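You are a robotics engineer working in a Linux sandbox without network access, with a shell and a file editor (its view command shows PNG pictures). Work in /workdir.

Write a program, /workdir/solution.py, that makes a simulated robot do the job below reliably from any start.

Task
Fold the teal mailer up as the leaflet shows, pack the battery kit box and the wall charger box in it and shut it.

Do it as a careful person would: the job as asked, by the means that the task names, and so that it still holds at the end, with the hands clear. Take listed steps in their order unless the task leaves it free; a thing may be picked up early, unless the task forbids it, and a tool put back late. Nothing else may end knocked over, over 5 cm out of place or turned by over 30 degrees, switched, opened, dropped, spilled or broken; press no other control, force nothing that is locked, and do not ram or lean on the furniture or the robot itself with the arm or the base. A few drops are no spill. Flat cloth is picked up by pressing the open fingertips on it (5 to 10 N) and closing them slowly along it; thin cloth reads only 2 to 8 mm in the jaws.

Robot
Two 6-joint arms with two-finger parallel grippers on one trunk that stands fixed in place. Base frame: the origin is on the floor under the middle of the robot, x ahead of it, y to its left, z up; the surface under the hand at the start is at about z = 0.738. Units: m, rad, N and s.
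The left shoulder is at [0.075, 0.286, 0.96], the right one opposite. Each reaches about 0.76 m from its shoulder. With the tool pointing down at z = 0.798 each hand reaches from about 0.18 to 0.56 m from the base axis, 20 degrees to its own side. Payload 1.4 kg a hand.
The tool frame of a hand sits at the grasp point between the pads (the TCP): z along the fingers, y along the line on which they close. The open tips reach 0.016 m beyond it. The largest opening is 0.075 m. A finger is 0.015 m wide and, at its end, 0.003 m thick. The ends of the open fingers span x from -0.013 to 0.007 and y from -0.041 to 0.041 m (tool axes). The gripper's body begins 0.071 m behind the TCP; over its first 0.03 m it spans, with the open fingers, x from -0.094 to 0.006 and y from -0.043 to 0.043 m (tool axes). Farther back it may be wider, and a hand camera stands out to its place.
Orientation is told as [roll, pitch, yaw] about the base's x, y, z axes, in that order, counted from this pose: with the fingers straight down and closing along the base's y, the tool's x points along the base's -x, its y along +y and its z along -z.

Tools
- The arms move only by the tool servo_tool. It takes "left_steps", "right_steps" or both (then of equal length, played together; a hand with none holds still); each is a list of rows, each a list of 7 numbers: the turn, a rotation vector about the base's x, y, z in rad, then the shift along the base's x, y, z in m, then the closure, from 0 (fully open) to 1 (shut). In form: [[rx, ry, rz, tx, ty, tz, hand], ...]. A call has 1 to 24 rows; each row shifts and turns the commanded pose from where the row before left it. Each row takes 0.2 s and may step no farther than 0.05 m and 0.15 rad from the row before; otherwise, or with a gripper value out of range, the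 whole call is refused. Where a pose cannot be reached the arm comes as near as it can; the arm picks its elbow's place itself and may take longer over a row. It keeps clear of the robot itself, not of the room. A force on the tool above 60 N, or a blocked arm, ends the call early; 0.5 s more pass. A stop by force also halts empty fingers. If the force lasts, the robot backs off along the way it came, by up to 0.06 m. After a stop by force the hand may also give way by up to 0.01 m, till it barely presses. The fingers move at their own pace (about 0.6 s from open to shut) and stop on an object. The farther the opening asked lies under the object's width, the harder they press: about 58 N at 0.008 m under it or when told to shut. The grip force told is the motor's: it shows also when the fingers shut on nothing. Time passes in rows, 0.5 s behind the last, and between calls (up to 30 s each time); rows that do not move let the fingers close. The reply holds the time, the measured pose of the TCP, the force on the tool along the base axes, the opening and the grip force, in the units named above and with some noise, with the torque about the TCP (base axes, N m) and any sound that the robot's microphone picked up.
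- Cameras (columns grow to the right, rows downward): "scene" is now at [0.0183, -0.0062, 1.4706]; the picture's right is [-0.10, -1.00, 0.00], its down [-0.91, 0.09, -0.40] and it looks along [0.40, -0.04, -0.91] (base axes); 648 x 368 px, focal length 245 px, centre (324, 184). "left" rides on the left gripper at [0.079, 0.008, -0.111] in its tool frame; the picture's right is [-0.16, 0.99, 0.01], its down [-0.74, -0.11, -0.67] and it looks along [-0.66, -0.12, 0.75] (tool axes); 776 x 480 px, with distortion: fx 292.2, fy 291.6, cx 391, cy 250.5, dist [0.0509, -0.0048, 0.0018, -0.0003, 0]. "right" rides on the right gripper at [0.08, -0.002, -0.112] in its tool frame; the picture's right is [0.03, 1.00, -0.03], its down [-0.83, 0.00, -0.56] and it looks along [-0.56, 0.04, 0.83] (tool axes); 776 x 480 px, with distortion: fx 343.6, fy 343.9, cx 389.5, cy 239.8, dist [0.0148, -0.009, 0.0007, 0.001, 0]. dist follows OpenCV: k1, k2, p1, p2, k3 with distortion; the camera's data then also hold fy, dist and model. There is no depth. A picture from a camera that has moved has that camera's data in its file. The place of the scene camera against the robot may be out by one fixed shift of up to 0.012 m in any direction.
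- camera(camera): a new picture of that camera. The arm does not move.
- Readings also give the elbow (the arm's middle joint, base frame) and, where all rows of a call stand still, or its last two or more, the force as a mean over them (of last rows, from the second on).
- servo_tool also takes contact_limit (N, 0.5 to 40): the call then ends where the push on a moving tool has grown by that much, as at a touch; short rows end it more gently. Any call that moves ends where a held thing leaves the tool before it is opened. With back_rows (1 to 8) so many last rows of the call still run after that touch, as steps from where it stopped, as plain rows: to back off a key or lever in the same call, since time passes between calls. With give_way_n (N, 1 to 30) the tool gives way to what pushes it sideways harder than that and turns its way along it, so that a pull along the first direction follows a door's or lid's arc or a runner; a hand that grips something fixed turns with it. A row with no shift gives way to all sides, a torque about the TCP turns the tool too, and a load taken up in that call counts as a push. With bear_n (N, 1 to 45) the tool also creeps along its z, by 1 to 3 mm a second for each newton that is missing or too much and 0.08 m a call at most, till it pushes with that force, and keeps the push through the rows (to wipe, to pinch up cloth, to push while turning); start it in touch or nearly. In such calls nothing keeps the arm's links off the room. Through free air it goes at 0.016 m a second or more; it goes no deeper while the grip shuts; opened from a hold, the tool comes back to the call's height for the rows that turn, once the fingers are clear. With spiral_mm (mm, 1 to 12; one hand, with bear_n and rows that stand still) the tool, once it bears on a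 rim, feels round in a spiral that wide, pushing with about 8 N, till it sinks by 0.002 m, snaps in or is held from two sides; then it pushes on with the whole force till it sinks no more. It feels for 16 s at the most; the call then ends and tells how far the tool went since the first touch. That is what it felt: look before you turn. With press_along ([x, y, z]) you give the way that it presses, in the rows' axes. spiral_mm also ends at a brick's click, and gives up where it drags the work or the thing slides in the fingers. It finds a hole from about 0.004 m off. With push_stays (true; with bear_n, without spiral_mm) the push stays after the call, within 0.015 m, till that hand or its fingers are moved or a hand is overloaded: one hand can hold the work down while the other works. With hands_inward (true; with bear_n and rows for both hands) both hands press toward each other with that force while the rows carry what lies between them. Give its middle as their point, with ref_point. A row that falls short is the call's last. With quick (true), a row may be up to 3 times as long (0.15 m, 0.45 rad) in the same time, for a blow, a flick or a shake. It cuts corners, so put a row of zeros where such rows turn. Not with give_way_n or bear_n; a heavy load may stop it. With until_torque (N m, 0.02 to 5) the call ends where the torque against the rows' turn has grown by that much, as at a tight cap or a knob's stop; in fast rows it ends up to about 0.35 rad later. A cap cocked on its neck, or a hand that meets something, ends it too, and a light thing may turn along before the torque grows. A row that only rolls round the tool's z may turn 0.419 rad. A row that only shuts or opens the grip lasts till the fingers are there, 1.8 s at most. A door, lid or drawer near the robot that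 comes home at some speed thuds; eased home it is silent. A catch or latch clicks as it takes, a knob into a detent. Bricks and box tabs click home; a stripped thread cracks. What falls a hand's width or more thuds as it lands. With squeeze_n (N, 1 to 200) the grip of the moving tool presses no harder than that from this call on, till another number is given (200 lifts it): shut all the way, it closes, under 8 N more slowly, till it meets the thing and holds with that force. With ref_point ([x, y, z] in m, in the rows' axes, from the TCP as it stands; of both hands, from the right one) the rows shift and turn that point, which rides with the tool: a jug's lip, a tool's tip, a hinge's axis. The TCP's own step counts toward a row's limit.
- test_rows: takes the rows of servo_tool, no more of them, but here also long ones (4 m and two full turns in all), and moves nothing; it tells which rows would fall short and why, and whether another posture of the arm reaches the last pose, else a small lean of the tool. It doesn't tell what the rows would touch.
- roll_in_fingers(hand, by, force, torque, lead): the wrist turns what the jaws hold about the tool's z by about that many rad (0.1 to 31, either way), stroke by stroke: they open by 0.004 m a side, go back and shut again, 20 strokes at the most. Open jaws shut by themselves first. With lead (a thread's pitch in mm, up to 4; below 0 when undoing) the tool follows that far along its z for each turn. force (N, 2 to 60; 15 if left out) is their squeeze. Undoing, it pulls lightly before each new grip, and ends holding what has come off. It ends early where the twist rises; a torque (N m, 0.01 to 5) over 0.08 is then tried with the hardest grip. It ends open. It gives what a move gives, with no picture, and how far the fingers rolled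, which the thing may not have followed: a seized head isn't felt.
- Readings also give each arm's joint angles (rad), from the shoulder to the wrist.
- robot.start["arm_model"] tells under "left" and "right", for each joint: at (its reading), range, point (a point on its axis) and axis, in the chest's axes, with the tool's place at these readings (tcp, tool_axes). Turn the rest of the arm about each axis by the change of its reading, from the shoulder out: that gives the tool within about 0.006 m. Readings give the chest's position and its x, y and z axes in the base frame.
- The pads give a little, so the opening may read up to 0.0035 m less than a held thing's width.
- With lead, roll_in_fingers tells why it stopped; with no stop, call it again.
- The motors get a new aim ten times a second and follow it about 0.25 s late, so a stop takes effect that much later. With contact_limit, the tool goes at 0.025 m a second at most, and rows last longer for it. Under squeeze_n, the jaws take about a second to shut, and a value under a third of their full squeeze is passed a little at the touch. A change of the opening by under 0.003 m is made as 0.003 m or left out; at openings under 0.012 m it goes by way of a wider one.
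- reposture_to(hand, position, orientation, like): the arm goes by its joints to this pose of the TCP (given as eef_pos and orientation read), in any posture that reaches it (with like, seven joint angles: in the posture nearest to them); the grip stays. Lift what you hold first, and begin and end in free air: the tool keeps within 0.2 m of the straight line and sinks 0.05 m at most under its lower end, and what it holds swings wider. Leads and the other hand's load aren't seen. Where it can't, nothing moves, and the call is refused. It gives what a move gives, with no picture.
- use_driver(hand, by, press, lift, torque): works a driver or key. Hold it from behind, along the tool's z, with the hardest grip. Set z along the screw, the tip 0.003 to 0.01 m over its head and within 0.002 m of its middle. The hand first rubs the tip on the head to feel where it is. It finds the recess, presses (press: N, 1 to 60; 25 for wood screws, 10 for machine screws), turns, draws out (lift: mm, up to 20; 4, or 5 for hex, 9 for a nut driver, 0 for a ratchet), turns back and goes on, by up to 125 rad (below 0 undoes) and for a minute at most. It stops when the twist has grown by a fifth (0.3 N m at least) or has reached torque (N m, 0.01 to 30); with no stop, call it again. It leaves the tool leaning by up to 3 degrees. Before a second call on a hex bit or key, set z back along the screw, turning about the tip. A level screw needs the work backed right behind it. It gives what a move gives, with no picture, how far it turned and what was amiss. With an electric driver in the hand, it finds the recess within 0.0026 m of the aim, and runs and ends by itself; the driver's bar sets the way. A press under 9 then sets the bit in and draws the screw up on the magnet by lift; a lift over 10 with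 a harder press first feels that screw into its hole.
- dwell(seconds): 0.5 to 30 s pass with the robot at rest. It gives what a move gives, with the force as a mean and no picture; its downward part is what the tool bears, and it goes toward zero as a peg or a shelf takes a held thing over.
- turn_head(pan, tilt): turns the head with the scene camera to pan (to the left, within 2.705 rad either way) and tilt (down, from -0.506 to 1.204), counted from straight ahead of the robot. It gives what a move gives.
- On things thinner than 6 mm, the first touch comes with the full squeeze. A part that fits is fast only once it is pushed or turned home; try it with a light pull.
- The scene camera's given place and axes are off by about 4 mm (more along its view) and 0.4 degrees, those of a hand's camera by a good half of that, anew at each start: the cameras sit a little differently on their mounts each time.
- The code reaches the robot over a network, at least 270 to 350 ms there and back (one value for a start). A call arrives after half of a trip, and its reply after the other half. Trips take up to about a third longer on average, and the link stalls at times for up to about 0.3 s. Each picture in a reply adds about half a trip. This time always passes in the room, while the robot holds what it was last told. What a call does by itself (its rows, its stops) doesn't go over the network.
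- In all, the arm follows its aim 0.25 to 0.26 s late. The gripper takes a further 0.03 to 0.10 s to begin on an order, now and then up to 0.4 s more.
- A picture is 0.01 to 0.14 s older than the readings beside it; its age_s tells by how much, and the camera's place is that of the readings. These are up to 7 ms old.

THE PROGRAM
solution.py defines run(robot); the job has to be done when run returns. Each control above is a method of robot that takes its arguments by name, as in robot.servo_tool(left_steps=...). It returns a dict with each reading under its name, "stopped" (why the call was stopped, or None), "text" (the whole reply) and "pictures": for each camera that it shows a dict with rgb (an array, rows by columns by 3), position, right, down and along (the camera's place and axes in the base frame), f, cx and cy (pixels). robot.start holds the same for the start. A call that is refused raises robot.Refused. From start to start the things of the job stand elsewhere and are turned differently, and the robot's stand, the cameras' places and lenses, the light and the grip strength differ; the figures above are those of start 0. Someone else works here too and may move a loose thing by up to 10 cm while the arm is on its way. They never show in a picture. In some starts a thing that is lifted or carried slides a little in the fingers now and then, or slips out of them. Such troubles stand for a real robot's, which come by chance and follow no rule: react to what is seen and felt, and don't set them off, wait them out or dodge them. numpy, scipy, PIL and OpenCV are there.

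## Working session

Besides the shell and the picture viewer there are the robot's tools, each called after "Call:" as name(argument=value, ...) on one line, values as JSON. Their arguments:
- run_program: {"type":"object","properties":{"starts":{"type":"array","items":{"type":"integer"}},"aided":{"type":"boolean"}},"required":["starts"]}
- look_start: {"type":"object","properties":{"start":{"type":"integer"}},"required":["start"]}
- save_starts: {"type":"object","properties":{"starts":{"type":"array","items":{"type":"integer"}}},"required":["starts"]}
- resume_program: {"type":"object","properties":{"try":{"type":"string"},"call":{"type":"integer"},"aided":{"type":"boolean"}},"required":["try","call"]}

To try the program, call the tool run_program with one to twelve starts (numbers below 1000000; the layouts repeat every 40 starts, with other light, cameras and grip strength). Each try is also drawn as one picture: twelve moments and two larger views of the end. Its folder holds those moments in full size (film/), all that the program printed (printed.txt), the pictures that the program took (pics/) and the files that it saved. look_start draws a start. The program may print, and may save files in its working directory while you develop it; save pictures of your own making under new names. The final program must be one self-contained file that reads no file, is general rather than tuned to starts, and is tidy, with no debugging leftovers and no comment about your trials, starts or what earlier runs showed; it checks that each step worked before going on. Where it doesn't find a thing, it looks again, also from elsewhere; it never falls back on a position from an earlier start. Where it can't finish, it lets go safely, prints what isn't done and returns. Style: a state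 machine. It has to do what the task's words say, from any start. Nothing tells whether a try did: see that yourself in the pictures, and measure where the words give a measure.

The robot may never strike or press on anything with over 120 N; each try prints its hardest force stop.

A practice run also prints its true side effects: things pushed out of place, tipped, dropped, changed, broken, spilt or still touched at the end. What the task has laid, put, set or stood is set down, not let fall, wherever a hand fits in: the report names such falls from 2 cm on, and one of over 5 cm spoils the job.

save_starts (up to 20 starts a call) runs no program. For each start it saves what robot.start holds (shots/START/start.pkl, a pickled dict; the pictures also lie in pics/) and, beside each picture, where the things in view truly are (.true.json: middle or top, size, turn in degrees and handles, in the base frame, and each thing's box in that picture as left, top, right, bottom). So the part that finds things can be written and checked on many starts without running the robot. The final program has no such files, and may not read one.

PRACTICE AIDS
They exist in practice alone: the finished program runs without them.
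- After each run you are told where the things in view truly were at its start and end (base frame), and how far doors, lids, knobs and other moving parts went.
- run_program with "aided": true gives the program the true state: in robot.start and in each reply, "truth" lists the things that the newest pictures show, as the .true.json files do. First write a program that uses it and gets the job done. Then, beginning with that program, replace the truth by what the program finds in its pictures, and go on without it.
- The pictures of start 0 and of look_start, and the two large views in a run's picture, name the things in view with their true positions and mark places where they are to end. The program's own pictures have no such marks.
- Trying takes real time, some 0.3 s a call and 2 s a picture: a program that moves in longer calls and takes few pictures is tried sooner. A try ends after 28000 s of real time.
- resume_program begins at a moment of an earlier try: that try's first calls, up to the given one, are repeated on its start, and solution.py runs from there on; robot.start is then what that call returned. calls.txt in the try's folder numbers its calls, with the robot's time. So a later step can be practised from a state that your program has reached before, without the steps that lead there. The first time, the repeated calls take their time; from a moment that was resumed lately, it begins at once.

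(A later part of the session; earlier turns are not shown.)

```bash
cd /workdir && cat src/h_folds.py
```

```text
# ---------------------------------------------------------------- motions of one hand
# Each is told for the right hand, in the mailer's axes, in mm, degrees and N, and is mirrored for the left.

SPRING_BACK = (10, 55, 95, 138, 180), (0, 20, 46, 75, 105)
SPRUNG_SIDE = 50, 40, 67
MISSED_TUCK = {"lid": 76, "flap": 42}


def kept(angle):
    """The angle that a fresh crease springs back to."""
    return np.interp(angle, *SPRING_BACK)


def bend_for(angle):
    return np.interp(angle, *SPRING_BACK[::-1])


def tips_at(m, hand, point, heading, tilt, roll, offset=0.0):
    mirror = -SIDE[hand]
    return pose(point, m.level @ attitude(mirror * heading, tilt, mirror * roll)) @ pose([0, mirror * offset * MM, 0])


def against(m, panel, face, tips, opening=0.0, also=(), finger=0):
    """The pose shifted along a panel's normal until the fingers just touch its inner (1) or outer (-1) face."""
    balls = fingers(opening)
    balls = carry(tips, balls[balls[:, 1] * finger >= 0])
    beyond, height = (a[[NAMES.index(name) for name in (panel, *also)]] for a in m.locate(balls[:, :3]))
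    depth = (balls[:, 3] + HALF_CARD - face * height - 3 * beyond).max()
    return pose(m.vector(panel, 0, 0, face * depth)) @ tips


def astride(m, hand, first, second, tilt, **changes):
    """A stop with each fingertip on the outside of a panel; first and second give the panel and the spot on it."""
    a, b = (m.point(panel, x, SIDE[hand] * y, -1.5) for panel, x, y in (first, second))
    x, y, z = m.level.T @ (a - b) * [1, -SIDE[hand], 1] / MM
    opening = np.sqrt(x * x + y * y + z * z)
    tips = tips_at(m, hand, (a + b) / 2, np.arctan2(-x, y) / DEG, tilt, np.arcsin(z / opening) / DEG)
    for panel, finger in ((first[0], -SIDE[hand]), (second[0], SIDE[hand])) * 2:
        tips = against(m, panel, -1, tips, opening, finger=finger)
    return replace(Stop(tips, opening, mailer=m, touch=(first[0], second[0]), speed=0.05), **changes)


def look_at(m, target, distance, heading, pick, hand):
    """Point the hand's camera at a point, so that it shows beyond the fingertips. The heading is the robot's."""
    turn = attitude(-SIDE[hand] * pick(heading, 30), pick(20, 15))
    eye = target - pick(distance, 80) * MM * (turn @ rotv(-pick(20, 5) * DEG * EY) @ EZ)
    return [Stop(pose(eye, turn) @ pose([-0.08, 0, 0.127]), mailer=m)]


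def watch(m, pick, hand):
    return look_at(m, m.point("base", 30, 0, 40), 400, 80, pick, hand)


SURVEY = ((0.39, 0.06, 0.19, 40, 0), (0.32, 0.21, 0.10, 55, 15), (0.51, 0.21, 0.11, 100, -10), (0.49, 0.06, 0.13, 10, 20),
          (0.41, -0.04, 0.10, 95, -20), (0.32, -0.01, 0.10, 45, 0), (0.38, 0.10, 0.09, -20, 0), (0.38, 0.35, 0.15, 80, 0))


def survey(m, x, y, z, heading, roll, pick, hand):
    """One of the poses, spread over the working space, from which the hand's camera sees much of the flat blank."""
    point = x, np.clip(m.place[1, 3], -0.15, 0.15) + SIDE[hand] * pick(y, 0.04), m.place[2, 3] + z
    return [Stop(pose(point, attitude(-SIDE[hand] * pick(heading, 20), pick(8, 35), -SIDE[hand] * pick(roll, 15))), mailer=m)]


def hold_down(m, hand, panel, x, y, turn, opening=0.0, force=18.0):
    """Press a panel onto the table; a base that is tipped up is led down."""
    def stop(now):
        tips = tips_at(m, hand, now.point(panel, x, SIDE[hand] * y), *turn)
        return Stop(against(now, panel, 1, tips, opening), opening, mailer=now, touch=(panel, "table"), speed=0.05)

    tilts = [m.tilt] if panel == "back" else np.linspace(0, m.tilt, int(1.8 + m.tilt / 15))[::-1]
    down = [stop(m.lying(tilt)) for tilt in tilts]
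    return [down[0].shifted(0.035 * EZ), *down, replace(down[-1], force=-force * EZ)]


def hold_back(m, pick, hand, aside=(60, 40)):
    return hold_down(m.tipped(m.angles["back"]), hand, "back", pick(106, 8), pick(*aside),
                     (pick(90, 40), pick(-15, 35), pick(5, 25)), force=28)


def hold_back_middle(m, pick, hand):
    return hold_back(m, pick, hand, (35, 55))


def hold_base(m, pick, hand):
    return hold_down(m, hand, "base", pick(5, 20), pick(0, 60), (pick(60, 60), pick(25, 20), pick(-20, 25)))


def hold_base_rear(m, pick, hand):
    return hold_down(m, hand, "base", pick(32, 15), pick(78, 20), (pick(75, 50), pick(36, 12), pick(-10, 20)), force=28)


def hold_inside(m, pick, hand):
    return hold_down(m, hand, "base", pick(-12, 25), pick(35, 30), (pick(45, 60), pick(26, 20), pick(12, 30)))


def hold_side(m, pick, hand):
    return hold_down(m, hand, hand + " inner", pick(0, 15), pick(200, 10), (pick(85, 30), pick(35, 12), 0), WIDE, 28)


def hold_corner(diagonal, m, pick, hand):
    """Set the fingertips on the table in the corner between an ear and a side wall; two opposite corners cage the blank."""
    heading, tilt = pick(30, 110), pick(5, 22)

    def stop(room, height=0.0, **changes):
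        point = m.point("base", diagonal * SIDE[hand] * (67 + room), SIDE[hand] * (166 + room), height - 1.5 + 0.1 * abs(tilt))
        return Stop(tips_at(m, hand, point, heading, tilt, 0), mailer=m, touch=(*side_parts(hand), "table"), speed=0.05, **changes)

    return [stop(15, 40), stop(15, 12, exact=True), stop(15, force=-2 * EZ), stop(5, force=-2.5 * EZ)]


def hold_front(m, pick, hand):
    """Pinch the front wall from above. As the pads set it more upright, the base slides back under them."""
    y, tilt, upright = SIDE[hand] * pick(45, 20), pick(15, 30), pick(max(m.angles["front"], 62), 24)

    def stop(angle, opening, **changes):
        now = m.bent({"front": angle})
        now = Mailer(pose((m.point("front", -128, y) - now.point("front", -128, y)) * [1, 1, 0]) @ m.place, now.angles)
        tips = tips_at(m, hand, now.point("front", -128, y), 90, tilt, upright - 90) @ pose(0.009 * EZ)
        return Stop(tips, opening, mailer=now, touch=("front",), speed=0.06, **changes)

    around = stop(m.angles["front"], 50)
    return [around.shifted(0.05 * EZ), around.shifted(0.025 * EZ), around, stop(upright, 0, pause=2)]


def drag(hold, way, pick, hand):
    """Slide the mailer through a list of its poses."""
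    *down, held = hold(way[0], pick, hand)
    held.force = np.multiply(held.force, not held.clasp)
    moves = [now.place @ inv(way[0].place) for now in way]
    spots = [apply(move, held.pose[:3, 3]) for move in moves]
    pulls = [held.force - 0.6 * held.force[2] * unit(b - a) for a, b in zip(spots, spots[1:])]

    def moved(stop, move, **changes):
        return replace(stop, pose=move @ stop.pose, mailer=Mailer(move @ stop.mailer.place, stop.mailer.angles), pause=0, **changes)

    return [*down, held, *(moved(held, move, force=pull) for move, pull in zip(moves[1:], pulls)),
            *(moved(stop, moves[-1]) for stop in (held, *down[::-1]))]


def lift_edge(bend, panel, edge, hinge, heading, finger, resistance, goal, pick, hand):
    """Press one pad against the edge of a lying panel and lift it by friction, so that its crease keeps an angle.

    Only the very end of the pad gets hold, and only if it stands nearly upright and its lower corner leads."""
    m, tilt, hard = bend(0), pick(12, 12), 3 * resistance
    axle = m.point("base", *hinge, -1)
    span = m.point(panel, *edge, -1) - axle
    radius, out = np.linalg.norm(span), unit(span)

    def stop(angle, inward=0.0, upward=0.0, opening=59.0, speed=0.05, **changes):
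        ray, lift = (np.cos(a * DEG) * out + np.sin(a * DEG) * EZ for a in (angle, angle + 90))
        tips = tips_at(m, hand, axle + radius * ray + 0.1 * tilt * MM * EZ, heading - 10 * finger, tilt, 5 * finger, 29.5 * finger)
        return Stop(tips, opening, upward * lift - inward * ray, bend(angle), (panel, "base", "table"), speed=speed, **changes)

    down, rest = stop(0, opening=WIDE), kept(goal - 4)
    return [down.shifted(0.03 * EZ), down.shifted(0.01 * EZ, exact=True), down.shifted(0.001 * EZ), stop(0, 0, -2),
            stop(0, hard, -3, pause=1), stop(0.2 / radius, hard, 1, speed=0.02),
            stop(0.7 / radius, hard, 0.6 * resistance, speed=0.03, then="check_hold"),
            *(stop(angle, hard, resistance) for angle in np.linspace(1.3 / radius, goal, 3)),
            stop((goal + rest) / 2, 0.4 * hard, 0.4 * resistance), stop(rest), stop(rest).shifted(0.012 * out), stop(rest).shifted(0.02 * out + 0.03 * EZ)]


def lift_front(m, pick, hand):
    y = SIDE[hand] * pick(40, 45)
    return lift_edge(m.tipped, "front", (-135.5, y), (66.4, y), 90, -1, 2.1, 34, pick, hand)


def raise_front(m, pick, hand):
    """Swing the base up about the back wall's crease; then pinch the front wall and keep it upright while the base comes down."""
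    y, swing, tilt, rolls = SIDE[hand] * pick(55, 28), pick(74, 8), pick(15, 25), (pick(-20, 16), pick(-15, 25))
    start = m.angles["back"]

    def stop(now, lean, opening=0.0, aside=0.0, **changes):
        tips = tips_at(m, hand, now.point("front", -135.5, y), 90, tilt, lean, aside) @ pose(0.016 * EZ)
        tips[2, 3] = max(tips[2, 3], m.hinge[2] + 0.005)
        return Stop(tips, opening, mailer=now, touch=("front", "table"), speed=0.06, **changes)

    def pushed(angle, lift=0.0):
        now = m.tipped(angle).bent({"front": m.angles["front"] + 3.5 * lift})
        force = now.vector("base", lift / np.tan((angle + 15) * DEG), 0, lift)
        return stop(now, np.interp(angle, [25, 70], rolls), 46, -24, force=force)

    def pinched(back, front, tipped=None, **changes):
        now = m.bent({"back": back, "front": front}).lying(back if tipped is None else tipped)
        return stop(now, now.tilt + front - 90, held=tipped is None, **changes)

    before, back = pushed(start).shifted(-0.012 * m.level[:, 0]), kept(swing)
    sprung = stop(m.bent({"back": back, "front": kept(95)}).lying(), -12, 44, held=False)
    return [before.shifted(0.035 * EZ), replace(before, then="steady"), pushed(start),
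            *(pushed(angle, np.interp(angle, [start, bend_for(start)], [0.7, 1.9])) for angle in np.linspace(start + 4, swing, 6)),
            pushed(64, 1.4), pinched(62, 5, pause=2, then="check_pinch"), pinched(50, 35), pinched(back + 5, 55),
            pinched(back, 75, 17), pinched(back, 95, 0, force=-2 * EZ), sprung, sprung.shifted(0.07 * EZ)]


def push_over(m, crease, panel, knots, goal, moment, hand, leave, flex={}, rest=None):
    """Lead a panel round a crease to the goal with shut fingers, and let it spring back.

    Each knot gives an angle, the spot on the panel and the hand's turn there. The hand comes and goes by the
    shift leave, in the panel's axes. Other creases flex meanwhile by the angles given."""
    start = m.angles[crease]
    rest = rest or max(start, kept(goal))
    angles, *columns = np.array(knots, float).T

    def stop(angle, load=0.0):
        now = m.bent({crease: angle} | {name: m.angles[name] + by(angle) * load for name, by in flex.items()})
        x, y, *turn = (np.interp(angle, angles, column) for column in columns)
        y *= SIDE[hand]
        tips = against(now, panel, -1, tips_at(m, hand, now.point(panel, x, y), *turn),
                       also=[name for name in flex if PANELS[name].parent == panel])
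        lever = (np.r_[x, y, 0] * MM - PANELS[crease].crease) @ PANELS[crease].out
        return Stop(tips, 0, now.vector(panel, 0, 0, load * moment / lever), now, (panel, *flex))

    def off(at):
        near = at.shifted(at.mailer.vector(panel, 0, 0, -0.008))
        return [near, near.shifted(at.mailer.vector(panel, leave[0], SIDE[hand] * leave[1], 0) * MM, touch=())]

    there = [stop(angle, np.interp(angle, [start, bend_for(start) + 1, bend_for(start) + 12], [0, 0.4, 1]))
             for angle in (*np.linspace(start, goal - 8, 6), goal)]
    there[-1].exact = True
    back = [stop(angle) for angle in np.linspace(goal, rest - 8, 4)[1:]]
    away = off(back[-1])
    away[-1].mailer = m.bent({crease: rest})
    return off(there[0])[::-1] + there + back + away


def crease_front(m, pick, hand, goal=151):
    y, heading, tilt = pick(-35, 12), pick(90, 30), pick(20, 20)
    knots = (45, -120, y, heading, tilt, pick(-23, 20)), (150, -114, y, heading, tilt, pick(-20, 15))
    return push_over(m, "front", "front", knots, goal, 0.28, hand, (-35, 0))


def stand_front(m, pick, hand):
    spot = -118, pick(-20, 30), pick(90, 30), pick(20, 20), pick(-22, 20)
    return push_over(m, "front", "front", [(0, *spot)], 95, 0.08, hand, (-35, 0), rest=87)


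def raise_back(m, pick, hand):
    knots = ((20, pick(203, 20), pick(134, 5), pick(3, 30), pick(22, 25), pick(62, 12)),
             (80, pick(182, 10), pick(116, 12), pick(10, 30), pick(8, 25), pick(68, 15)))
    return push_over(m, "back", hand + " wing", knots, 100, 0.35, hand, (0, 60),
                     {"lid": lambda a: 6, hand + " wing": lambda a: 6})


def crease_back(m, pick, hand, goal=150):
    """Push on the wing at first, where there is room, and in the end on the wall itself, so that the lid stays straight."""
    first = pick(186, 6), pick(120, 6)
    knots = ((44, *first, pick(12, 30), pick(18, 25), pick(66, 12)), (85, *first, pick(18, 30), pick(12, 25), pick(62, 20)),
             (128, pick(132, 2), pick(82, 4), pick(15, 40), pick(0, 25), pick(40, 25)))
    return push_over(m, "back", "lid", knots, goal, 0.36, hand, (0, 60),
                     {"lid": lambda a: 4, hand + " wing": lambda a: 2, hand + " back ear": lambda a: 0})


def stand_back(m, pick, hand):
    spot = pick(195, 25), pick(125, 12), pick(12, 30), pick(10, 25), pick(62, 20)
    return push_over(m, "back", hand + " wing", [(0, *spot)], 93, 0.1, hand, (0, 60),
                     {"lid": lambda a: 2, hand + " wing": lambda a: 2}, 87)


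def twist_front_ear(m, pick, hand, goal=158):
    """Take the ear from above and turn it in; the hand keeps the limp wall in place."""
    ear, tilt, first = hand + " front ear", pick(0, 15), max(m.angles[hand + " front ear"], pick(15, 15))

    def stop(angle, opening, wall=84.0, facing=None, **changes):
        now = m.bent({ear: angle, "front": wall})
        turn = rotv((wall - 90) * DEG * EY) @ attitude(SIDE[hand] * (90 - (facing or angle)), tilt)
        tips = pose(now.point(ear, -111, SIDE[hand] * 146), m.level @ turn)
        return Stop(tips, opening, mailer=now, touch=(ear, "front"), **changes)

    around, sprung = stop(m.angles[ear], 40, m.angles["front"], first), stop(92, 36)
    return [around.shifted(0.035 * EZ, exact=True), around, replace(around, opening=0, pause=2),
            *(stop(angle, 0) for angle in np.linspace(first, goal, 7)[:-1]), stop(goal, 0, pause=4),
            stop(125, 0), stop(92, 0), sprung, sprung.shifted(0.035 * EZ, mailer=m.bent({ear: kept(goal)}))]


def crease_back_ear(m, pick, hand, goal=155):
    knots = ((0, pick(83, 3), 148, pick(3, 50), pick(5, 30), pick(50, 25)),
             (75, pick(83, 3), 145, pick(10, 60), pick(35, 25), pick(28, 35)),
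             (150, pick(83, 3), 145, pick(48, 60), pick(35, 25), pick(-15, 35)))
    return push_over(m, hand + " back ear", hand + " back ear", knots, goal, 0.04, hand, (pick(20, 30), 28),
                     {"back": lambda a: np.interp(a, [30, 150], [6, -14])})


def lift_side(m, pick, hand):
    outer, top, inner = side_parts(hand)[:3]
    x, side = pick(0, 8), SIDE[hand]
    return lift_edge(lambda a: m.bent({outer: 0, top: 0.4 * a, inner: 0.6 * a}), inner, (x, side * 250), (x, side * 181),
                     0, 1, 2.8, 54, pick, hand)


def pull_side(m, pick, hand):
    """Take an inner wall that stands up by itself and draw the outer wall off the table with it."""
    outer, top, inner = side_parts(hand)[:3]
    up, crest, over = (m.angles[name] for name in (outer, top, inner))
    return twist(m, hand, inner, (pick(0, 25), 232), m.bent({outer: 0, top: 0, inner: 90}), (0, pick(20, 25), 0),
                 [{outer: angle, top: share * crest, inner: share * over}
                  for angle, share in ((up, 1), (45, 0.5), (65, 0.25), (86, 0), (65, 0.2), (45, 0.4))])


def side_parts(side):
    return [f"{side} {name}" for name in ("outer", "top", "inner", "front ear", "back ear")]


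def latch(m, hand, x, tilt):
    """Squeeze the doubled wall shut; then one fingertip keeps its foot in place while the palm presses the tabs home."""
    def stop(z, opening, force=0.0, roll=0.0, **changes):
        tips = tips_at(m, hand, m.point("base", x, SIDE[hand] * (105 - 0.5 * roll), z), 0, tilt, roll)
        return Stop(tips, opening, force * m.vector("base", 0.15, 0, -1), m, (*side_parts(hand), "base", "table", "front"),
                    side_parts(hand), speed=0.05, at=(0.008, 0, -0.087), **changes)

    return [stop(12, 20, 3), stop(12, 0, 3, pause=3, then="ratchet"), stop(13, 12.5, pause=2), stop(7, 12.5, 3, -5),
            stop(6, 12.5, 40, -5, pause=4, then="press_home"), stop(13, 16), stop(14, 44), stop(95, 44)]


def fold_side(m, pick, hand):
    """Stand the side up with shut fingers; then one finger rolls the inner wall over while the other backs the outer."""
    outer, top, inner = side_parts(hand)[:3]
    side, x, first, last, lean = SIDE[hand], pick(12, 8), pick(18, 25), pick(34, 2), pick(55, 8)
    touch = (outer, top, inner, hand + " front ear", hand + " back ear", "table")

    def shape(up, over):
        return m.bent({outer: up, top: (crest := np.interp(over, [0, 45, 90, 145, 180], [0, 20, 55, 78, 85])), inner: over - crest})

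    def pushed(up, over, y, force, opening=0.0, roll=lean, **changes):
        now = shape(up, over)
        tips = tips_at(m, hand, now.point(inner, x, side * y), 0, np.interp(up, [0, 90], [first, last]), roll, -opening / 2)
        tips = against(now, inner, -1, tips, opening)
        tips[2, 3] = max(tips[2, 3], m.place[2, 3] + 0.002)
        return Stop(tips, opening, now.vector(inner, 0, 0, force), now, touch, speed=0.06, **changes)

    def pinched(over, back, front, up=90, **changes):
        now = shape(up, over)
        a, b = now.point(outer, x, side * back, np.interp(over, [115, 145], [-4.5, -1.5])), now.point(inner, x, side * front, -1.5)
        tips = tips_at(m, hand, (a + b) / 2, 0, last, np.arcsin(unit(b - a)[2]) / DEG)
        return Stop(tips, np.linalg.norm(b - a) / MM, -3 * EZ, now, touch, speed=0.05, **changes)

    up, over = m.angles[outer], m.angles[top] + m.angles[inner]
    if over > 60:
        around = pinched(over, 140, 225, up)
        around.force, around.opening = (0, 0, 0), min(around.opening + 10, WIDE)
        begin = [around.shifted(-back * around.pose[:3, 2], exact=back == 0.015) for back in (0.05, 0.015, 0)]
        begin.append(pinched(max(over - 10, 95), 138, 227, (up + 86) / 2))
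    else:
        under, bent = pushed(up, over, 238, 0, exact=True), max(over, 30)
        under.pose[2, 3] = max(m.place[2, 3] + 0.0015, under.pose[2, 3] - 0.01)
        before = under.shifted(m.vector("base", 0, side * 0.026, 0))
        begin = [before.shifted(0.03 * EZ, exact=False), before, under, pushed(up + 6, bent, 233, 0.5),
                 *(pushed(angle, bent, 227, 1.5) for angle in (18, 40, 62) if angle > up + 8), pushed(80, bent, 227, 1.5, 0, 50),
                 pushed(85, bent + 5, 227, 1.5, 70, 50, pause=2, then="steady"), pushed(88, (bent + 80) / 2, 227, 1.5, 70, 47),
                 pushed(89, 80, 227, 2, 70, 42)]
    return [*begin, pinched(105, 135, 230, 86), pinched(125, 131, 235, 86), pinched(140, 127, 240, 88),
            pinched(150, 123, 244, pause=1), *latch(shape(90, 180), hand, x, last)]


def hold_wall(m, pick, hand):
    """Pinch the finished side wall and press it onto the table."""
    tips = tips_at(m, hand, m.point("base", pick(-30, 18), SIDE[hand] * 105, pick(42, 10)), 0, pick(25, 25), 0)
    around = Stop(tips, 32, mailer=m, touch=side_parts(hand))
    shut = replace(around, opening=4, clasp=around.touch)
    return [around.shifted(0.05 * EZ), around, shut, replace(shut, force=-12 * EZ)]


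def lean_lid(m, pick, hand):
    """Push back a lid that hangs over the box."""
    x, y, turn = pick(240, 15), SIDE[hand] * pick(60, 30), (pick(90, 40), pick(30, 25), pick(-35, 20))

    def stop(lid, force=0.0):
        now = m.bent({"lid": lid})
        tips = against(now, "lid", 1, tips_at(m, hand, now.point("lid", x, y), *turn), also=["flap"])
        return Stop(tips, 0, now.vector("lid", 0, 0, -force), now, ("lid", "flap"))

    first, last, off = stop(m.angles["lid"]), stop(-5), m.vector("base", -0.02, 0, 0)
    return [first.shifted(off), first, stop(-8, 1), stop(-20, 2), last, last.shifted(off)]


def twist(m, hand, panel, spot, upright, turn, states):
    """Pinch a panel at a spot, lead it through the states and let go. The turn is the hand's in the upright state."""
    spot = spot[0], SIDE[hand] * spot[1]
    hold = inv(upright.frames[panel]) @ tips_at(m, hand, upright.point(panel, *spot), *turn)
    shut = [Stop(now.frames[panel] @ hold, 0, mailer=now, touch=(panel,)) for now in map(m.bent, states)]
    around = shut[0].shifted(m.point(panel, *spot) - shut[0].pose[:3, 3], opening=40, mailer=m)
    end = replace(shut[-1], opening=36)
    farthest = max(shut, key=lambda stop: stop.mailer.angles[panel])
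    farthest.pause = 4
    return [around.shifted(-0.035 * around.pose[:3, 2], exact=True), around, replace(around, opening=0, pause=2), *shut,
            end, end.shifted(-0.035 * end.pose[:3, 2])]


def twist_wing(m, pick, hand):
    wing, lid = hand + " wing", pick(3, 8)
    return twist(m, hand, wing, (pick(222, 10), 138), m.bent({wing: 0, "lid": 90 - m.angles["back"]}),
                 (90, pick(50, 20), 0), [{wing: angle, "lid": lid} for angle in (pick(20, 12), 45, 70, 90, 108, 80, 55)])


def twist_flap(m, pick, hand, goal=138):
    """Turn the flap as far as the wrist goes; from there the upper fingertip alone pushes it on."""
    lean, y = pick(-8, 12), pick(42, 35)
    states = (3, pick(22, 10)), (0, 45), (lean / 2, 65), (lean, 85), (lean, 100)
    *turned, last = twist(m, hand, "flap", (309, y), m.bent({"flap": 0, "lid": 90 - m.angles["back"]}),
                          (90, pick(25, 35), 0), [{"lid": lid, "flap": flap} for lid, flap in states])[:-2]

    def pushed(angle, force, opening=40, lid=lean, **changes):
        now = m.bent({"lid": lid, "flap": angle})
        tips = pose(now.point("flap", 309, SIDE[hand] * y, -1.5), last.pose[:3, :3]) @ pose([0, SIDE[hand] * -opening / 2 * MM, 0])
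        return Stop(against(now, "flap", -1, tips, opening, finger=SIDE[hand]), opening, now.vector("flap", 0.3 * force, 0, force),
                    now, ("flap",), speed=0.05, **changes)

    sprung = pushed(kept(goal), 0, lid=2)
    return [*turned, replace(last, pause=0), pushed(102, 4, 16), pushed(108, 4), pushed(goal - 14, 4.5), pushed(goal, 5, exact=True),
            pushed(105, 1, lid=lean / 2), sprung, sprung.shifted(-0.045 * last.pose[:3, 2])]


def lead_wings(m, pick, hand):
    """Together with the other hand: press the wings in and bring the lid down till they are between the side walls."""
    wing, inboard, tilts = hand + " wing", pick(62, 12), (pick(15, 30), pick(35, 30))

    def stop(lid, angle, inward=3.0, down=3.0, **changes):
        now = m.bent({"lid": lid, "left wing": angle, "right wing": angle})
        return astride(now, hand, ("lid", 254, inboard), (wing, 233, 130), np.interp(lid, [0, 60], tilts),
                       force=now.vector(wing, 0, 0, inward) - down * EZ, touch=(wing, "flap", "lid"), **changes)

    lid, away = m.angles["lid"], m.vector("base", 0, SIDE[hand], 1)
    first, last = stop(lid, m.angles[wing], 0, 0), stop(65, 89, 0, 0)
    return [first.shifted(0.025 * away), first.shifted(0.008 * away, exact=True), first, stop(lid + 3, 80, 1.5),
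            stop(lid + 8, 102), stop(22, 102), stop(36, 102), stop(50, 100), stop(65, 98), last,
            last.shifted(0.03 * away)]


def hold_rim(m, pick, hand):
    """Press on the top of the side wall, next to the wing."""
    tips = tips_at(m, hand, m.point("base", pick(15, 15), SIDE[hand] * 102.5, 72), pick(0, 30), pick(20, 25), pick(38, 12))
    down = Stop(tips, mailer=m, touch=(*side_parts(hand), hand + " wing", "lid"), speed=0.05)
    return [down.shifted(m.vector("base", 0, SIDE[hand] * 0.025, 0.025)),
            down.shifted(m.vector("base", 0, SIDE[hand] * 0.002, 0.008), exact=True), down, replace(down, force=-16 * EZ)]


def tuck_flap(m, pick, hand):
    """One finger bends the flap in while the other brings the lid down and presses it shut."""
    y, tilt, shut = pick(10, 35), pick(25, 25), 180 - m.angles["back"]

    def stop(above, flap, inward=0.0, down=0.0, **changes):
        return astride(m.bent({"lid": shut - above, "flap": flap}), hand, ("flap", 308, y), ("lid", 238, y), tilt,
                       force=m.vector("base", inward, 0, -down), **changes)

    def pressed(above, force=0.0, **changes):
        now = m.bent({"lid": shut - above, "flap": 95})
        tips = tips_at(m, hand, now.point("lid", 238, SIDE[hand] * y, -1.5), 90, tilt, -8 - above, 27)
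        return Stop(against(now, "lid", -1, tips, 54, finger=SIDE[hand]), 54, -force * EZ, now, ("lid", "flap", "front"),
                    speed=0.05, **changes)

    # Only friction holds the lid down, and it may spring up meanwhile.
    above, flap = min(shut - m.angles["lid"], 43), m.angles["flap"]
    sprung, last = stop(60, flap), pressed(0)
    return [sprung.shifted(0.025 * EZ), sprung, stop(above + 3, flap, then="steady"), stop(above, flap + 3, 0, 1),
            stop(41, 100, 2, 2), stop(39, 119, 4, 3, then="steady"), stop(31, 119, 4, 3.5, then="steady"),
            stop(22, 117, 4, 3.5), pressed(14, 3), pressed(7, 5),
            pressed(0, 10, pause=3), last, last.shifted(0.04 * EZ)]


def lift_lid(m, pick, hand, goal=38):
    """Raise the lid again with one finger under the edge of its flap."""
    y, tilt, roll = SIDE[hand] * pick(25, 35), pick(22, 25), pick(-45, 10)

    def stop(lid, under, force=0.0, **changes):
        now = m.bent({"lid": lid})
        tips = tips_at(m, hand, now.point("flap", 327, y, 1.5), 90, tilt, roll, -WIDE / 2) @ pose(under * MM * EZ)
        return Stop(tips, WIDE, force * EZ, now, ("flap",), speed=0.05, **changes)

    lid, below = m.angles["lid"], m.vector("base", -0.008, 0, -0.008)
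    return [stop(lid, -30).shifted(below), stop(lid, -8, exact=True).shifted(below), stop(lid, 18).shifted(below),
            *(stop(angle, 18, 1.5) for angle in np.linspace(lid, goal, 4)), stop(goal, -25)]


def shift_carton(m, goal, height, carton, pick, hand):
    """Go down beside a carton, and later down to its goal from the height given. The hand heads along their x."""
    tilt = pick(15, 40)
    low = max(0.005 + 0.005 * np.sin(abs(tilt) * DEG), carton.size[2] - 0.017)
    hold = pose([0.006 * np.tan(tilt * DEG) - 0.003, 0, low], attitude(0, tilt))
    around = Stop(carton.place @ hold, WIDE, mailer=m, touch=(carton.name, "table"), speed=0.06)
    there = replace(around, pose=goal @ hold, opening=carton.size[1] / MM + 8, touch=(*CARTONS, *NAMES, "table"))
    return [around.shifted(0.05 * EZ), around.shifted(0.032 * EZ, exact=True), replace(around, exact=True),
            there.shifted(height * EZ), there]


def draw_carton(m, goal, carton, pick, hand):
    """Hook both fingertips over the far edge of a box that lies too far off for a grip, and draw it nearer."""
    far = far_side(carton, hand)
    hold = pose(carton.size * (far / 2 + EZ), attitude(np.arctan2(far[1], far[0]) / DEG, pick(32, 20))) @ pose([-0.006, 0, 0.011])
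    opening, beyond = 0.5 * (carton.size[1::-1] @ np.abs(far[:2])) / MM, pose(0.007 * far)

    def stop(u, off=np.eye(4), force=(0, 0, 0)):
        return Stop(blend(carton.place, goal, u) @ off @ hold, opening, force, m, (carton.name, "table"), speed=0.05)

    first, last, pull = stop(0, beyond), stop(1, beyond), unit(goal[:3, 3] - carton.place[:3, 3]) - EZ
    return [first.shifted(0.045 * EZ), first.shifted(0.02 * EZ, exact=True), replace(first, then="steady"),
            *(stop(u, force=pull) for u in (0, 0.5, 1)), last, last.shifted(0.045 * EZ)]
```

```bash
cd /workdir && cat src/g_plan.py src/z_dev.py; cat lib.py sm.sh lg.sh
```

```text
# ---------------------------------------------------------------- keeping clear

FROM_TIP = np.hypot(*fingers(0)[:, [0, 2]].T)
COARSE = np.r_[0:len(FROM_TIP):3, -60:0]


class Picks:
    """Hands out a motion's free figures: each its usual value, moved within its range by the next deviation."""

    def __init__(self, deviations=()):
        self.deviations = deviations
        self.values = []

    def __call__(self, usual, spread):
        k = len(self.values)
        self.values.append(usual + spread * np.tanh(self.deviations[k] if k < len(self.deviations) else 0))
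        return self.values[-1]


@dataclass
class Path:
    hand: str
    stops: list
    joints: list
    bodies: list
    lacks: np.ndarray
    values: list


class Planner:
    """Fits motions to the arms' reach and to the room that there is, and finds the ways between them."""

    def __init__(self, arms):
        self.arms = arms
        self.table = 0.74
        self.things = {}
        self.random = np.random.default_rng(0)

    def bodies(self, hand, q=None, opening=None, push=(0, 0, 0), at=(0, 0, 0)):
        """An arm where it truly is, and where the robot's own check for collisions has it."""
        arm = self.arms[hand]
        if q is None:
            q, opening, push = arm.goal_q, arm.opening, arm.push
        return arm.balls(q, opening), arm.balls(q, opening, push, at)

    @staticmethod
    def lack_between(one, other):
        between = min(ball_gap(a[COARSE], b[COARSE]) for a, b in zip(one, other))
        return np.interp(between, [-0.1, 0.02, 0.036, 0.136], [0.244, 0.004, 0, -0.2])

    def lacks(self, bodies, mailer, touch=(), clasp=()):
        """How much room is lacking towards the mailer, the table, the robot's deck and the other things."""
        balls = bodies[0]
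        depth = np.r_[FROM_TIP, np.full(len(balls) - len(FROM_TIP), 0.1)]
        free = 0.004 + 0.08 * np.minimum(depth, 0.1)
        near = np.minimum(free, 0.3 * (depth - 0.04))
        wanted = np.array([near - (name in clasp) if name in touch else free for name in NAMES + ["table"]])
        lack = wanted - np.vstack([mailer.gaps(balls), balls[:, 2] - balls[:, 3] - self.table])
        return np.array([lack[:-1].max(), lack[-1].max(), 2 * max(0.012 - deck_gap(balls), 0.024 - deck_gap(bodies[1])),
                         max((-thing.gap(balls + np.outer(free, [0, 0, 0, 1]))
                              for name, thing in self.things.items() if name not in touch), default=-1)])

    def trace(self, hand, motion, deviations=(), old=None, only=None):
        """The path for these deviations; with an old path, only some of its stops are worked out anew."""
        arm, picks = self.arms[hand], Picks(deviations)
        stops = motion(picks, hand)
        found = list(zip(old.joints, old.bodies, old.lacks)) if old else [None] * len(stops)
        for k in only if old else range(len(stops)):
            stop = stops[k]
            q, beyond = arm.reach(stop.pose)
            bodies = self.bodies(hand, q, stop.opening, stop.force, stop.at)
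            strain = 0.15 * (np.abs(arm.lead(q, stop.force, stop.at)).max() - 0.23)
            found[k] = q, bodies, np.r_[max(beyond, strain), self.lacks(bodies, stop.mailer, stop.touch, stop.clasp)]
        joints, bodies, lacks = zip(*found)
        return Path(hand, stops, joints, bodies, np.array(lacks), picks.values)

    def lacks_of(self, paths, only=None):
        """All lacks of the paths, the last being those of the still hand at each stop of the moving one."""
        work, holder = paths[0], paths[-1]
        still = holder.bodies[-1] if paths[1:] else self.bodies(OTHER[work.hand])
        paired = paths[1:] and len(work.stops) == len(holder.stops)
        between = np.full(len(work.stops), -1.0)
        for k in range(sum(stop.held for stop in work.stops)) if only is None else only:
            stop = work.stops[k]
            between[k] = self.lack_between(work.bodies[k], holder.bodies[k] if paired else still) + 0.0005 * np.hypot(*stop.force[:2])
            if paths[1:] and not paired:
                between[k] = max(between[k], self.lacks(still, stop.mailer, holder.stops[-1].touch)[0])
        return np.concatenate([path.lacks.ravel() for path in paths] + [between])

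    def fit(self, motions, scatter=0.0, rounds=8):
        """Paths for a motion of one hand or of each; the first moves while the second stays at its end.

        Gives the paths, the largest lack of room or reach in m, and a cost."""
        def traced(x):
            paths = [self.trace(*motion, x[owner == k]) for k, motion in enumerate(motions.items())]
            return paths, self.lacks_of(paths)

        def misfit(x, lacks):
            return np.r_[np.maximum(lacks, 0) / 0.0015, x]

        counts = []
        for hand, motion in motions.items():
            motion(picks := Picks(), hand)
            counts.append(len(picks.values))
        owner = np.repeat(range(len(counts)), counts)
        x = self.random.normal(0, scatter, len(owner))
        paths, lacks = traced(x)
        for _ in range(rounds):
            if lacks.max() < 0.001:
                break
            now, slopes = misfit(x, lacks), []
            pairs = np.flatnonzero(lacks[-len(paths[0].stops):] > -0.001)
            for k, step in zip(owner, 0.05 * np.eye(len(x))):
                path, near = paths[k], list(paths)
                only = {*np.flatnonzero(path.lacks.max(1) > -0.001), *np.minimum(pairs, len(path.stops) - 1), len(path.stops) - 1}
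                near[k] = self.trace(path.hand, motions[path.hand], (x + step)[owner == k], path, only)
                slopes.append((misfit(x + step, self.lacks_of(near, pairs)) - now) / 0.05)
            slopes = np.array(slopes)
            for damping in (0.3, 3, 20, 150):
                step = np.clip(np.linalg.solve(slopes @ slopes.T + damping * np.eye(len(x)), -slopes @ now), -0.7, 0.7)
                tried = traced(x + step)
                if np.linalg.norm(misfit(x + step, tried[1])) < 0.99 * np.linalg.norm(now):
                    x, (paths, lacks) = x + step, tried
                    break
            else:
                break
        return paths, lacks.max(), np.linalg.norm(misfit(x, lacks))

    def route(self, hand, goal, opening, mailer):
        """Joint angles to pass through on the way to the goal, or None."""
        arm, other = self.arms[hand], self.bodies(OTHER[hand])

        def bodies(q):
            balls, aimed = self.bodies(hand, q, opening)
            if arm.cargo:
                balls = np.vstack([carry(arm.true_tcp(q, arm.way) @ TIP, arm.cargo.balls()), balls])
            return balls, aimed

        def lack(bodies):
            around = self.things.get("surroundings")
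            return max(self.lacks(bodies, mailer).max(), self.lack_between(bodies, other), -around.gap(bodies[0], 0.07) if around else -1)

        def span(a, b):
            return np.linalg.norm((a - b) * [0.45, 0.45, 0.4, 0.25, 0.2, 0.1])

        def clear(a, b):
            steps, centres = np.linspace(a, b, 2 + int(span(a, b) / 0.012)), {}
            for k in sorted(range(len(steps)), key=lambda k: -k % 4):
                there = bodies(steps[k])
                if lack(there) > max(-0.012, *(slack - 0.15 * span(steps[k], end) for end, slack in ends)):
                    return False
                centres[k] = there[0][sure, :3]
            return not any(mailer.pierced(centres[k - 1], centres[k]) for k in range(1, len(steps)))

        nodes = [arm.goal_q, goal]
        ends = [(q, max(lack(bodies(q)), 0) + 0.003) for q in nodes]
        sure = np.all([mailer.gaps(bodies(q)[0]).min(0) > 0 for q in nodes], 0)
        if self.lack_between(self.bodies(hand, goal, opening), other) > 0.018:
            return None
        for q in nodes[:2]:
            tips = arm.true_tcp(q, arm.way) @ TIP
            for up, back, out in ((0.05, 0, 0), (0, 0.05, 0), (0.1, 0.02, 0), (0.02, 0.1, 0), (0.06, 0.03, 0.1),
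                                  (0.17, 0.03, 0), (0.12, 0.03, 0.2)):
                nodes.append(arm.solve(pose([0, SIDE[hand] * out, up]) @ tips @ pose([0, 0, -back]), q, margin=0.15)[0])
        nodes.append(arm.rest)
        nodes += [np.clip(nodes[k % len(nodes)] + self.random.normal(0, 0.25, 6), arm.low + 0.15, arm.high - 0.15)
                  for k in range(34)]
        queue, reached = [(0, 0, [0])], set()
        while queue:
            _, length, way = heapq.heappop(queue)
            if way[-1] in reached or (way[1:] and not clear(nodes[way[-2]], nodes[way[-1]])):
                continue
            if way[-1] == 1:
                return [nodes[k] for k in way[1:]]
            reached.add(way[-1])
            for k in set(range(len(nodes))) - reached:
                further = length + span(nodes[way[-1]], nodes[k]) + 0.01
                heapq.heappush(queue, (further + 1.3 * span(nodes[k], goal), further, way + [k]))
        return None

import pickle, time, os, traceback, glob, hashlib
np.set_printoptions(precision=1, suppress=True, linewidth=200)
TRUE={n:'teal mailer '+{'front':'front wall','back':'back wall','flap':'tuck flap'}.get(n,n.replace('wing','lid wing').replace('outer','outer wall').replace('inner','inner wall').replace('top','wall top')) for n in PANELS if n!='base'}
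SHORT={n:{'lid':'lid','flap':'flap'}.get(n,''.join(w[0] if w in HANDS else w[0].upper() for w in n.split())) for n in TRUE}
def log(*a,end='\n'):
    with open('log.txt','a') as f: f.write(' '.join(map(str,a))+end)
def key_of(r): return hashlib.md5(repr([r.get(k) for k in ('left_eef_pos','right_eef_pos','left_joint angles','right_joint angles','left_force')]).encode()).hexdigest()[:8]
class Spy:
    def __init__(s, robot, n=0):
        s.r=robot; s.n=n; s.start=robot.start; s.Refused=robot.Refused; s.truth={}; s.note(robot.start); s.last=robot.start; s.t=0
    def note(s, r):
        for t in r.get('truth') or []: s.truth[t['name']]=t; t['n']=s.n
        s.t=r.get('time_s',0)
    def __getattr__(s, name):
        f=getattr(s.r,name)
        def g(**k):
            s.n+=1; r=f(**k); s.last=r
            if name=='camera': s.note(r)
            for l in r['text'].split('\n'):
                if not any(l.startswith(p) for p in ('left_','right_','time_s','chest','head pan','left joints','right joints','taken','stops so far')): log('   [%d] %s'%(s.n,l[:110]))
            return r
        return g
def plain(o):
    if isinstance(o,Spy): return None
    if isinstance(o,Counter): return o
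    if isinstance(o,dict): return {k:plain(v) for k,v in o.items()}
    if isinstance(o,list): return [plain(v) for v in o]
    if isinstance(o,View): return ('__view__',o.name,dict(rgb=o.rgb,f=o.focal[0],fy=o.focal[1],cx=o.centre[0]+.5,cy=o.centre[1]+.5,dist=o.dist,position=o.pose[:3,3],right=o.pose[:3,0],down=o.pose[:3,1],along=o.pose[:3,2]),o.cov,np.packbits(o.free))
    if type(o).__name__ in ('Job','Rig','Arm','Planner','Mailer','Carton','Table'): return ('__obj__',type(o).__name__,plain(o.__dict__))
    return o
def rich(o):
    if isinstance(o,Counter): return o
    if isinstance(o,dict): return {k:rich(v) for k,v in o.items()}
    if isinstance(o,list): return [rich(v) for v in o]
    if isinstance(o,tuple) and o and isinstance(o[0],str):
        if o[0]=='__obj__':
            c=globals()[o[1]]; x=c.__new__(c); x.__dict__.update(rich(o[2])); return Mailer(x.place,x.angles) if c is Mailer else x
        if o[0]=='__view__':
            v=View(o[1],o[2]); v.cov=o[3]; v.free=np.unpackbits(o[4])[:v.free.size].reshape(v.free.shape); return v
    return o
def load(path,robot=None):
    n,st=pickle.load(open(path,'rb')); job=rich(st)
    job.arms=job.planner.arms=job.rig.arms; job.things=job.planner.things
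    job.rig.robot=Spy(robot,n) if robot else None
    job.__dict__.setdefault('clicked',set()); job.__dict__.setdefault('holder',None); job.__dict__.setdefault('filled',False)
    if job.table and not isinstance(job.table.__dict__.get('snags'),dict): job.table.snags={True:Counter(),False:Counter()}
    return job
def ck(run,n=None): return load(sorted(glob.glob('/workdir/runs/%s/ck_%s_*.pkl'%(run+'*'*(len(run)==3),'*' if n is None else '%04d'%n)))[-1])
def fm(v,k=1000,p=0): return ','.join('%.*f'%(p,x*k) for x in v)
def told(paths): return ' '.join("%s%s%s"%(p.hand[0], str(np.round(p.values).astype(int).tolist()).replace(' ',''), " ".join("%s%d@%d" % (n, l.max() / MM, l.argmax()) for n, l in zip("RMTDO", p.lacks.T) if l.max() > 0.003)) for p in paths)
def hook(cls,name):
    def deco(f):
        old=getattr(cls,name); setattr(cls,name,lambda *a,**k:f(old,*a,**k))
    return deco
def instrument(job):
    S=job.rig.robot; G=globals(); G['print']=log; tr=track_mailer
    def track(views,states):
        t0=time.process_time(); seen=tr(views,states); before,expected=states[0],states[-1]; m=seen.mailer; T={n:S.truth[t]['now'] for n,t in TRUE.items() if t in S.truth and S.truth[t]['n']>S.n-3}
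        pickle.dump(plain(dict(views=views,states=list(states),true=T)),open('sight_%04d.pkl'%S.n,'wb'))
        log(' %d saw %.2f'%(S.n,seen.share()),'@%s/%.1f'%(fm(m.place[:2,3]),m.heading/DEG) if np.linalg.norm((spot_of(m)-spot_of(before))*[1,1,.1])>.003 else '','tilt%.1f'%(np.arccos(m.place[2,2])/DEG) if m.place[2,2]<.9997 else '',
            *['%s=%.0f%s'%(SHORT[n],a,'(%.0f)'%T[n] if abs(T.get(n,a)-a)>3 else '') for n,a in m.angles.items() if abs(a-before.angles[n])>4 or abs(a-expected.angles[n])>8 or abs(T.get(n,a)-a)>6],'%.0fs'%(time.process_time()-t0))
        return seen
    G['track_mailer']=track
    @hook(Worker,'plan')
    def _(old,s,*c,**k):
        t=time.process_time(); name=next(iter(c[0].values())).func.__name__; lim=k.pop('limit',None); p=old(s,*c,limit=9,**k); l=s.planner.lacks_of(p); b=l[-len(p[0].stops):]
        if name not in ('watch','look_at','shift_carton') or l.max()>0.004: log('%d PLAN'%S.n,name,told(p),'B%d@%d'%(b.max()/MM,b.argmax()) if b.max()>.003 else '','%.0fs'%(time.process_time()-t))
        if l.max()>(lim or old.__kwdefaults__['limit']): raise Cramped("there is no room for a motion")
        return p
    @hook(Rig,'move')
    def _(old,s,paths,**k):
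        if STEP and WATCH[0]<=S.n<WATCH[1] and len(next(iter(paths.values())))>1:
            for i in range(len(next(iter(paths.values())))): s.move({h:p[i:i+1] for h,p in paths.items()},**k)
            return
        try: old(s,paths,**k)
        finally:
            B=inv(job.mailer.lying().place)
            with open('moves.txt','a') as f: f.write('%d'%S.n+''.join(' |%s %s e%s F%s p%s w%.1f q%.2f'%(h[0],fm((B@a.tip)[:3,3]),fm(B[:3,:3]@gap(a.goal,a.tip)[0],p=1),fm(B[:3,:3]@a.force,1),fm(B[:3,:3]@a.push,1),a.width*1000,a.q[2]) for h,a in s.arms.items() if h in paths or np.any(a.push))+'\n')
        if WATCH[0]<=S.n<WATCH[1]:
            for c in WATCH[2:]: s.look(c)
            t=S.truth.get('teal mailer back wall'); log('   %d true'%S.n,'@%s/%.0f'%(fm(t['pivot']),np.arctan2(t['axis'][0],-t['axis'][1])/DEG) if t and t['n']>S.n-3 else '',*['%s=%.0f'%(SHORT[n],S.truth[t]['now']) for n,t in TRUE.items() if t in S.truth and S.truth[t]['n']>S.n-3 and abs(S.truth[t]['now']-job.mailer.angles[n])>3])
    @hook(Worker,'spot_cartons')
    def _(old,s,*a):
        was=dict(s.things); r=old(s,*a)
        for c in s.cartons:
            if c.name not in was or np.linalg.norm(gap(c.place,was[c.name].place)[0])>0.006 or abs(np.sin(c.heading-was[c.name].heading))>0.1: log('  box',c.name[0],fm(c.place[:2,3]),'%.0f'%(c.heading/DEG),'was %s %.0f'%(fm(was[c.name].place[:2,3]),was[c.name].heading/DEG) if c.name in was else '')
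        return r
    @hook(Arm,'calibrate')
    def _(old,s,*a): s.fit=old(s,*a)
    @hook(Worker,'calibrate')
    def _(old,s):
        old(s); log('cal',*[np.round(a.fit,1) for a in s.arms.values()])
WATCH=(0,0); UNTIL=lambda job:False; SETUP=lambda job:None
def run(robot):
    if robot.start.get('time_s',9)>1:
        f=glob.glob('/workdir/runs/%s/ck_%04d*.pkl'%FROM) or glob.glob('/workdir/runs/%s*/ck_%04d*.pkl'%FROM)
        job=load(f[-1],robot); log('resumed',f[-1])
    else: job=Job(Spy(robot))
    instrument(job); S=job.rig.robot; saved=S.n; t0=time.time(); r0=job.tries['recovering']
    try:
        SETUP(job)
        while job.state!='done' and not UNTIL(job) and job.tries['recovering']<r0+MOST:
            job.step()
            if S.n>saved:
                saved=S.n; pickle.dump((S.n,plain(job)),open('ck_%04d_.pkl'%S.n,'wb'))
    except Exception: log(traceback.format_exc()[-900:])
    log('END',job.state,S.n,'real %.0f cpu %.0f'%(time.time()-t0,time.process_time()))
MOST=4; STEP=False
import glob
for _f in sorted(glob.glob('/workdir/src/[a-z]_*.py')): exec(compile(open(_f).read(),_f,'exec'))
from mont import mont
import json
def pic_of(f):
    p=json.load(open(f.replace('.png','.json'))); p['rgb']=cv2.imread(f)[...,::-1].copy(); return p
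import sys
class Fix:
    def __init__(s,v): s.v=list(v); s.values=[]
    def __call__(s,a,b): return s.v.pop(0)
# very short: step names, lacks, results and troubles
sh lg.sh "$@" | sed 's/\([lr]\)\[[-0-9,]*\]/\1/g; s/ PLAN//; s/> 0\.[89][0-9]/>/g; s/ [0-9]*s\( \|$\)/ /' | grep -v '^ box.*[0-9] $\|^$' | awk '/^==|^!!|^END/{printf "\n%s\n",$0;next}{printf "%s; ",$0}' | sed 's/  */ /g' | grep -v '^$'
for d in "$@"; do for f in runs/$d/log.txt runs/${d}_*/log.txt; do [ -f $f ] || continue; echo "== $f"; sed 's/ [lr][TI]=[-0-9()]*//g; s/  */ /g; s/stopped in row.*the held thing left the tool.*/LEFT/; s/ hand out of reach.*row [0-9]*: / OOR /; s/; the commanded pose.*//; s/ [0-9]s$//; s/^In state /!! /' $f | grep -v "true *$" | grep -v '^cal' | cut -c1-170 | awk '{k=$0; sub(/^ *\[[0-9]*\]/,"",k); if(k==p&&/OOR/)next; p=k; if($2=="saw"){$1="";$2="";printf " >%s",$0}else printf "\n%s",$0}END{print ""}' | sed 's/  */ /g'; done; done
```

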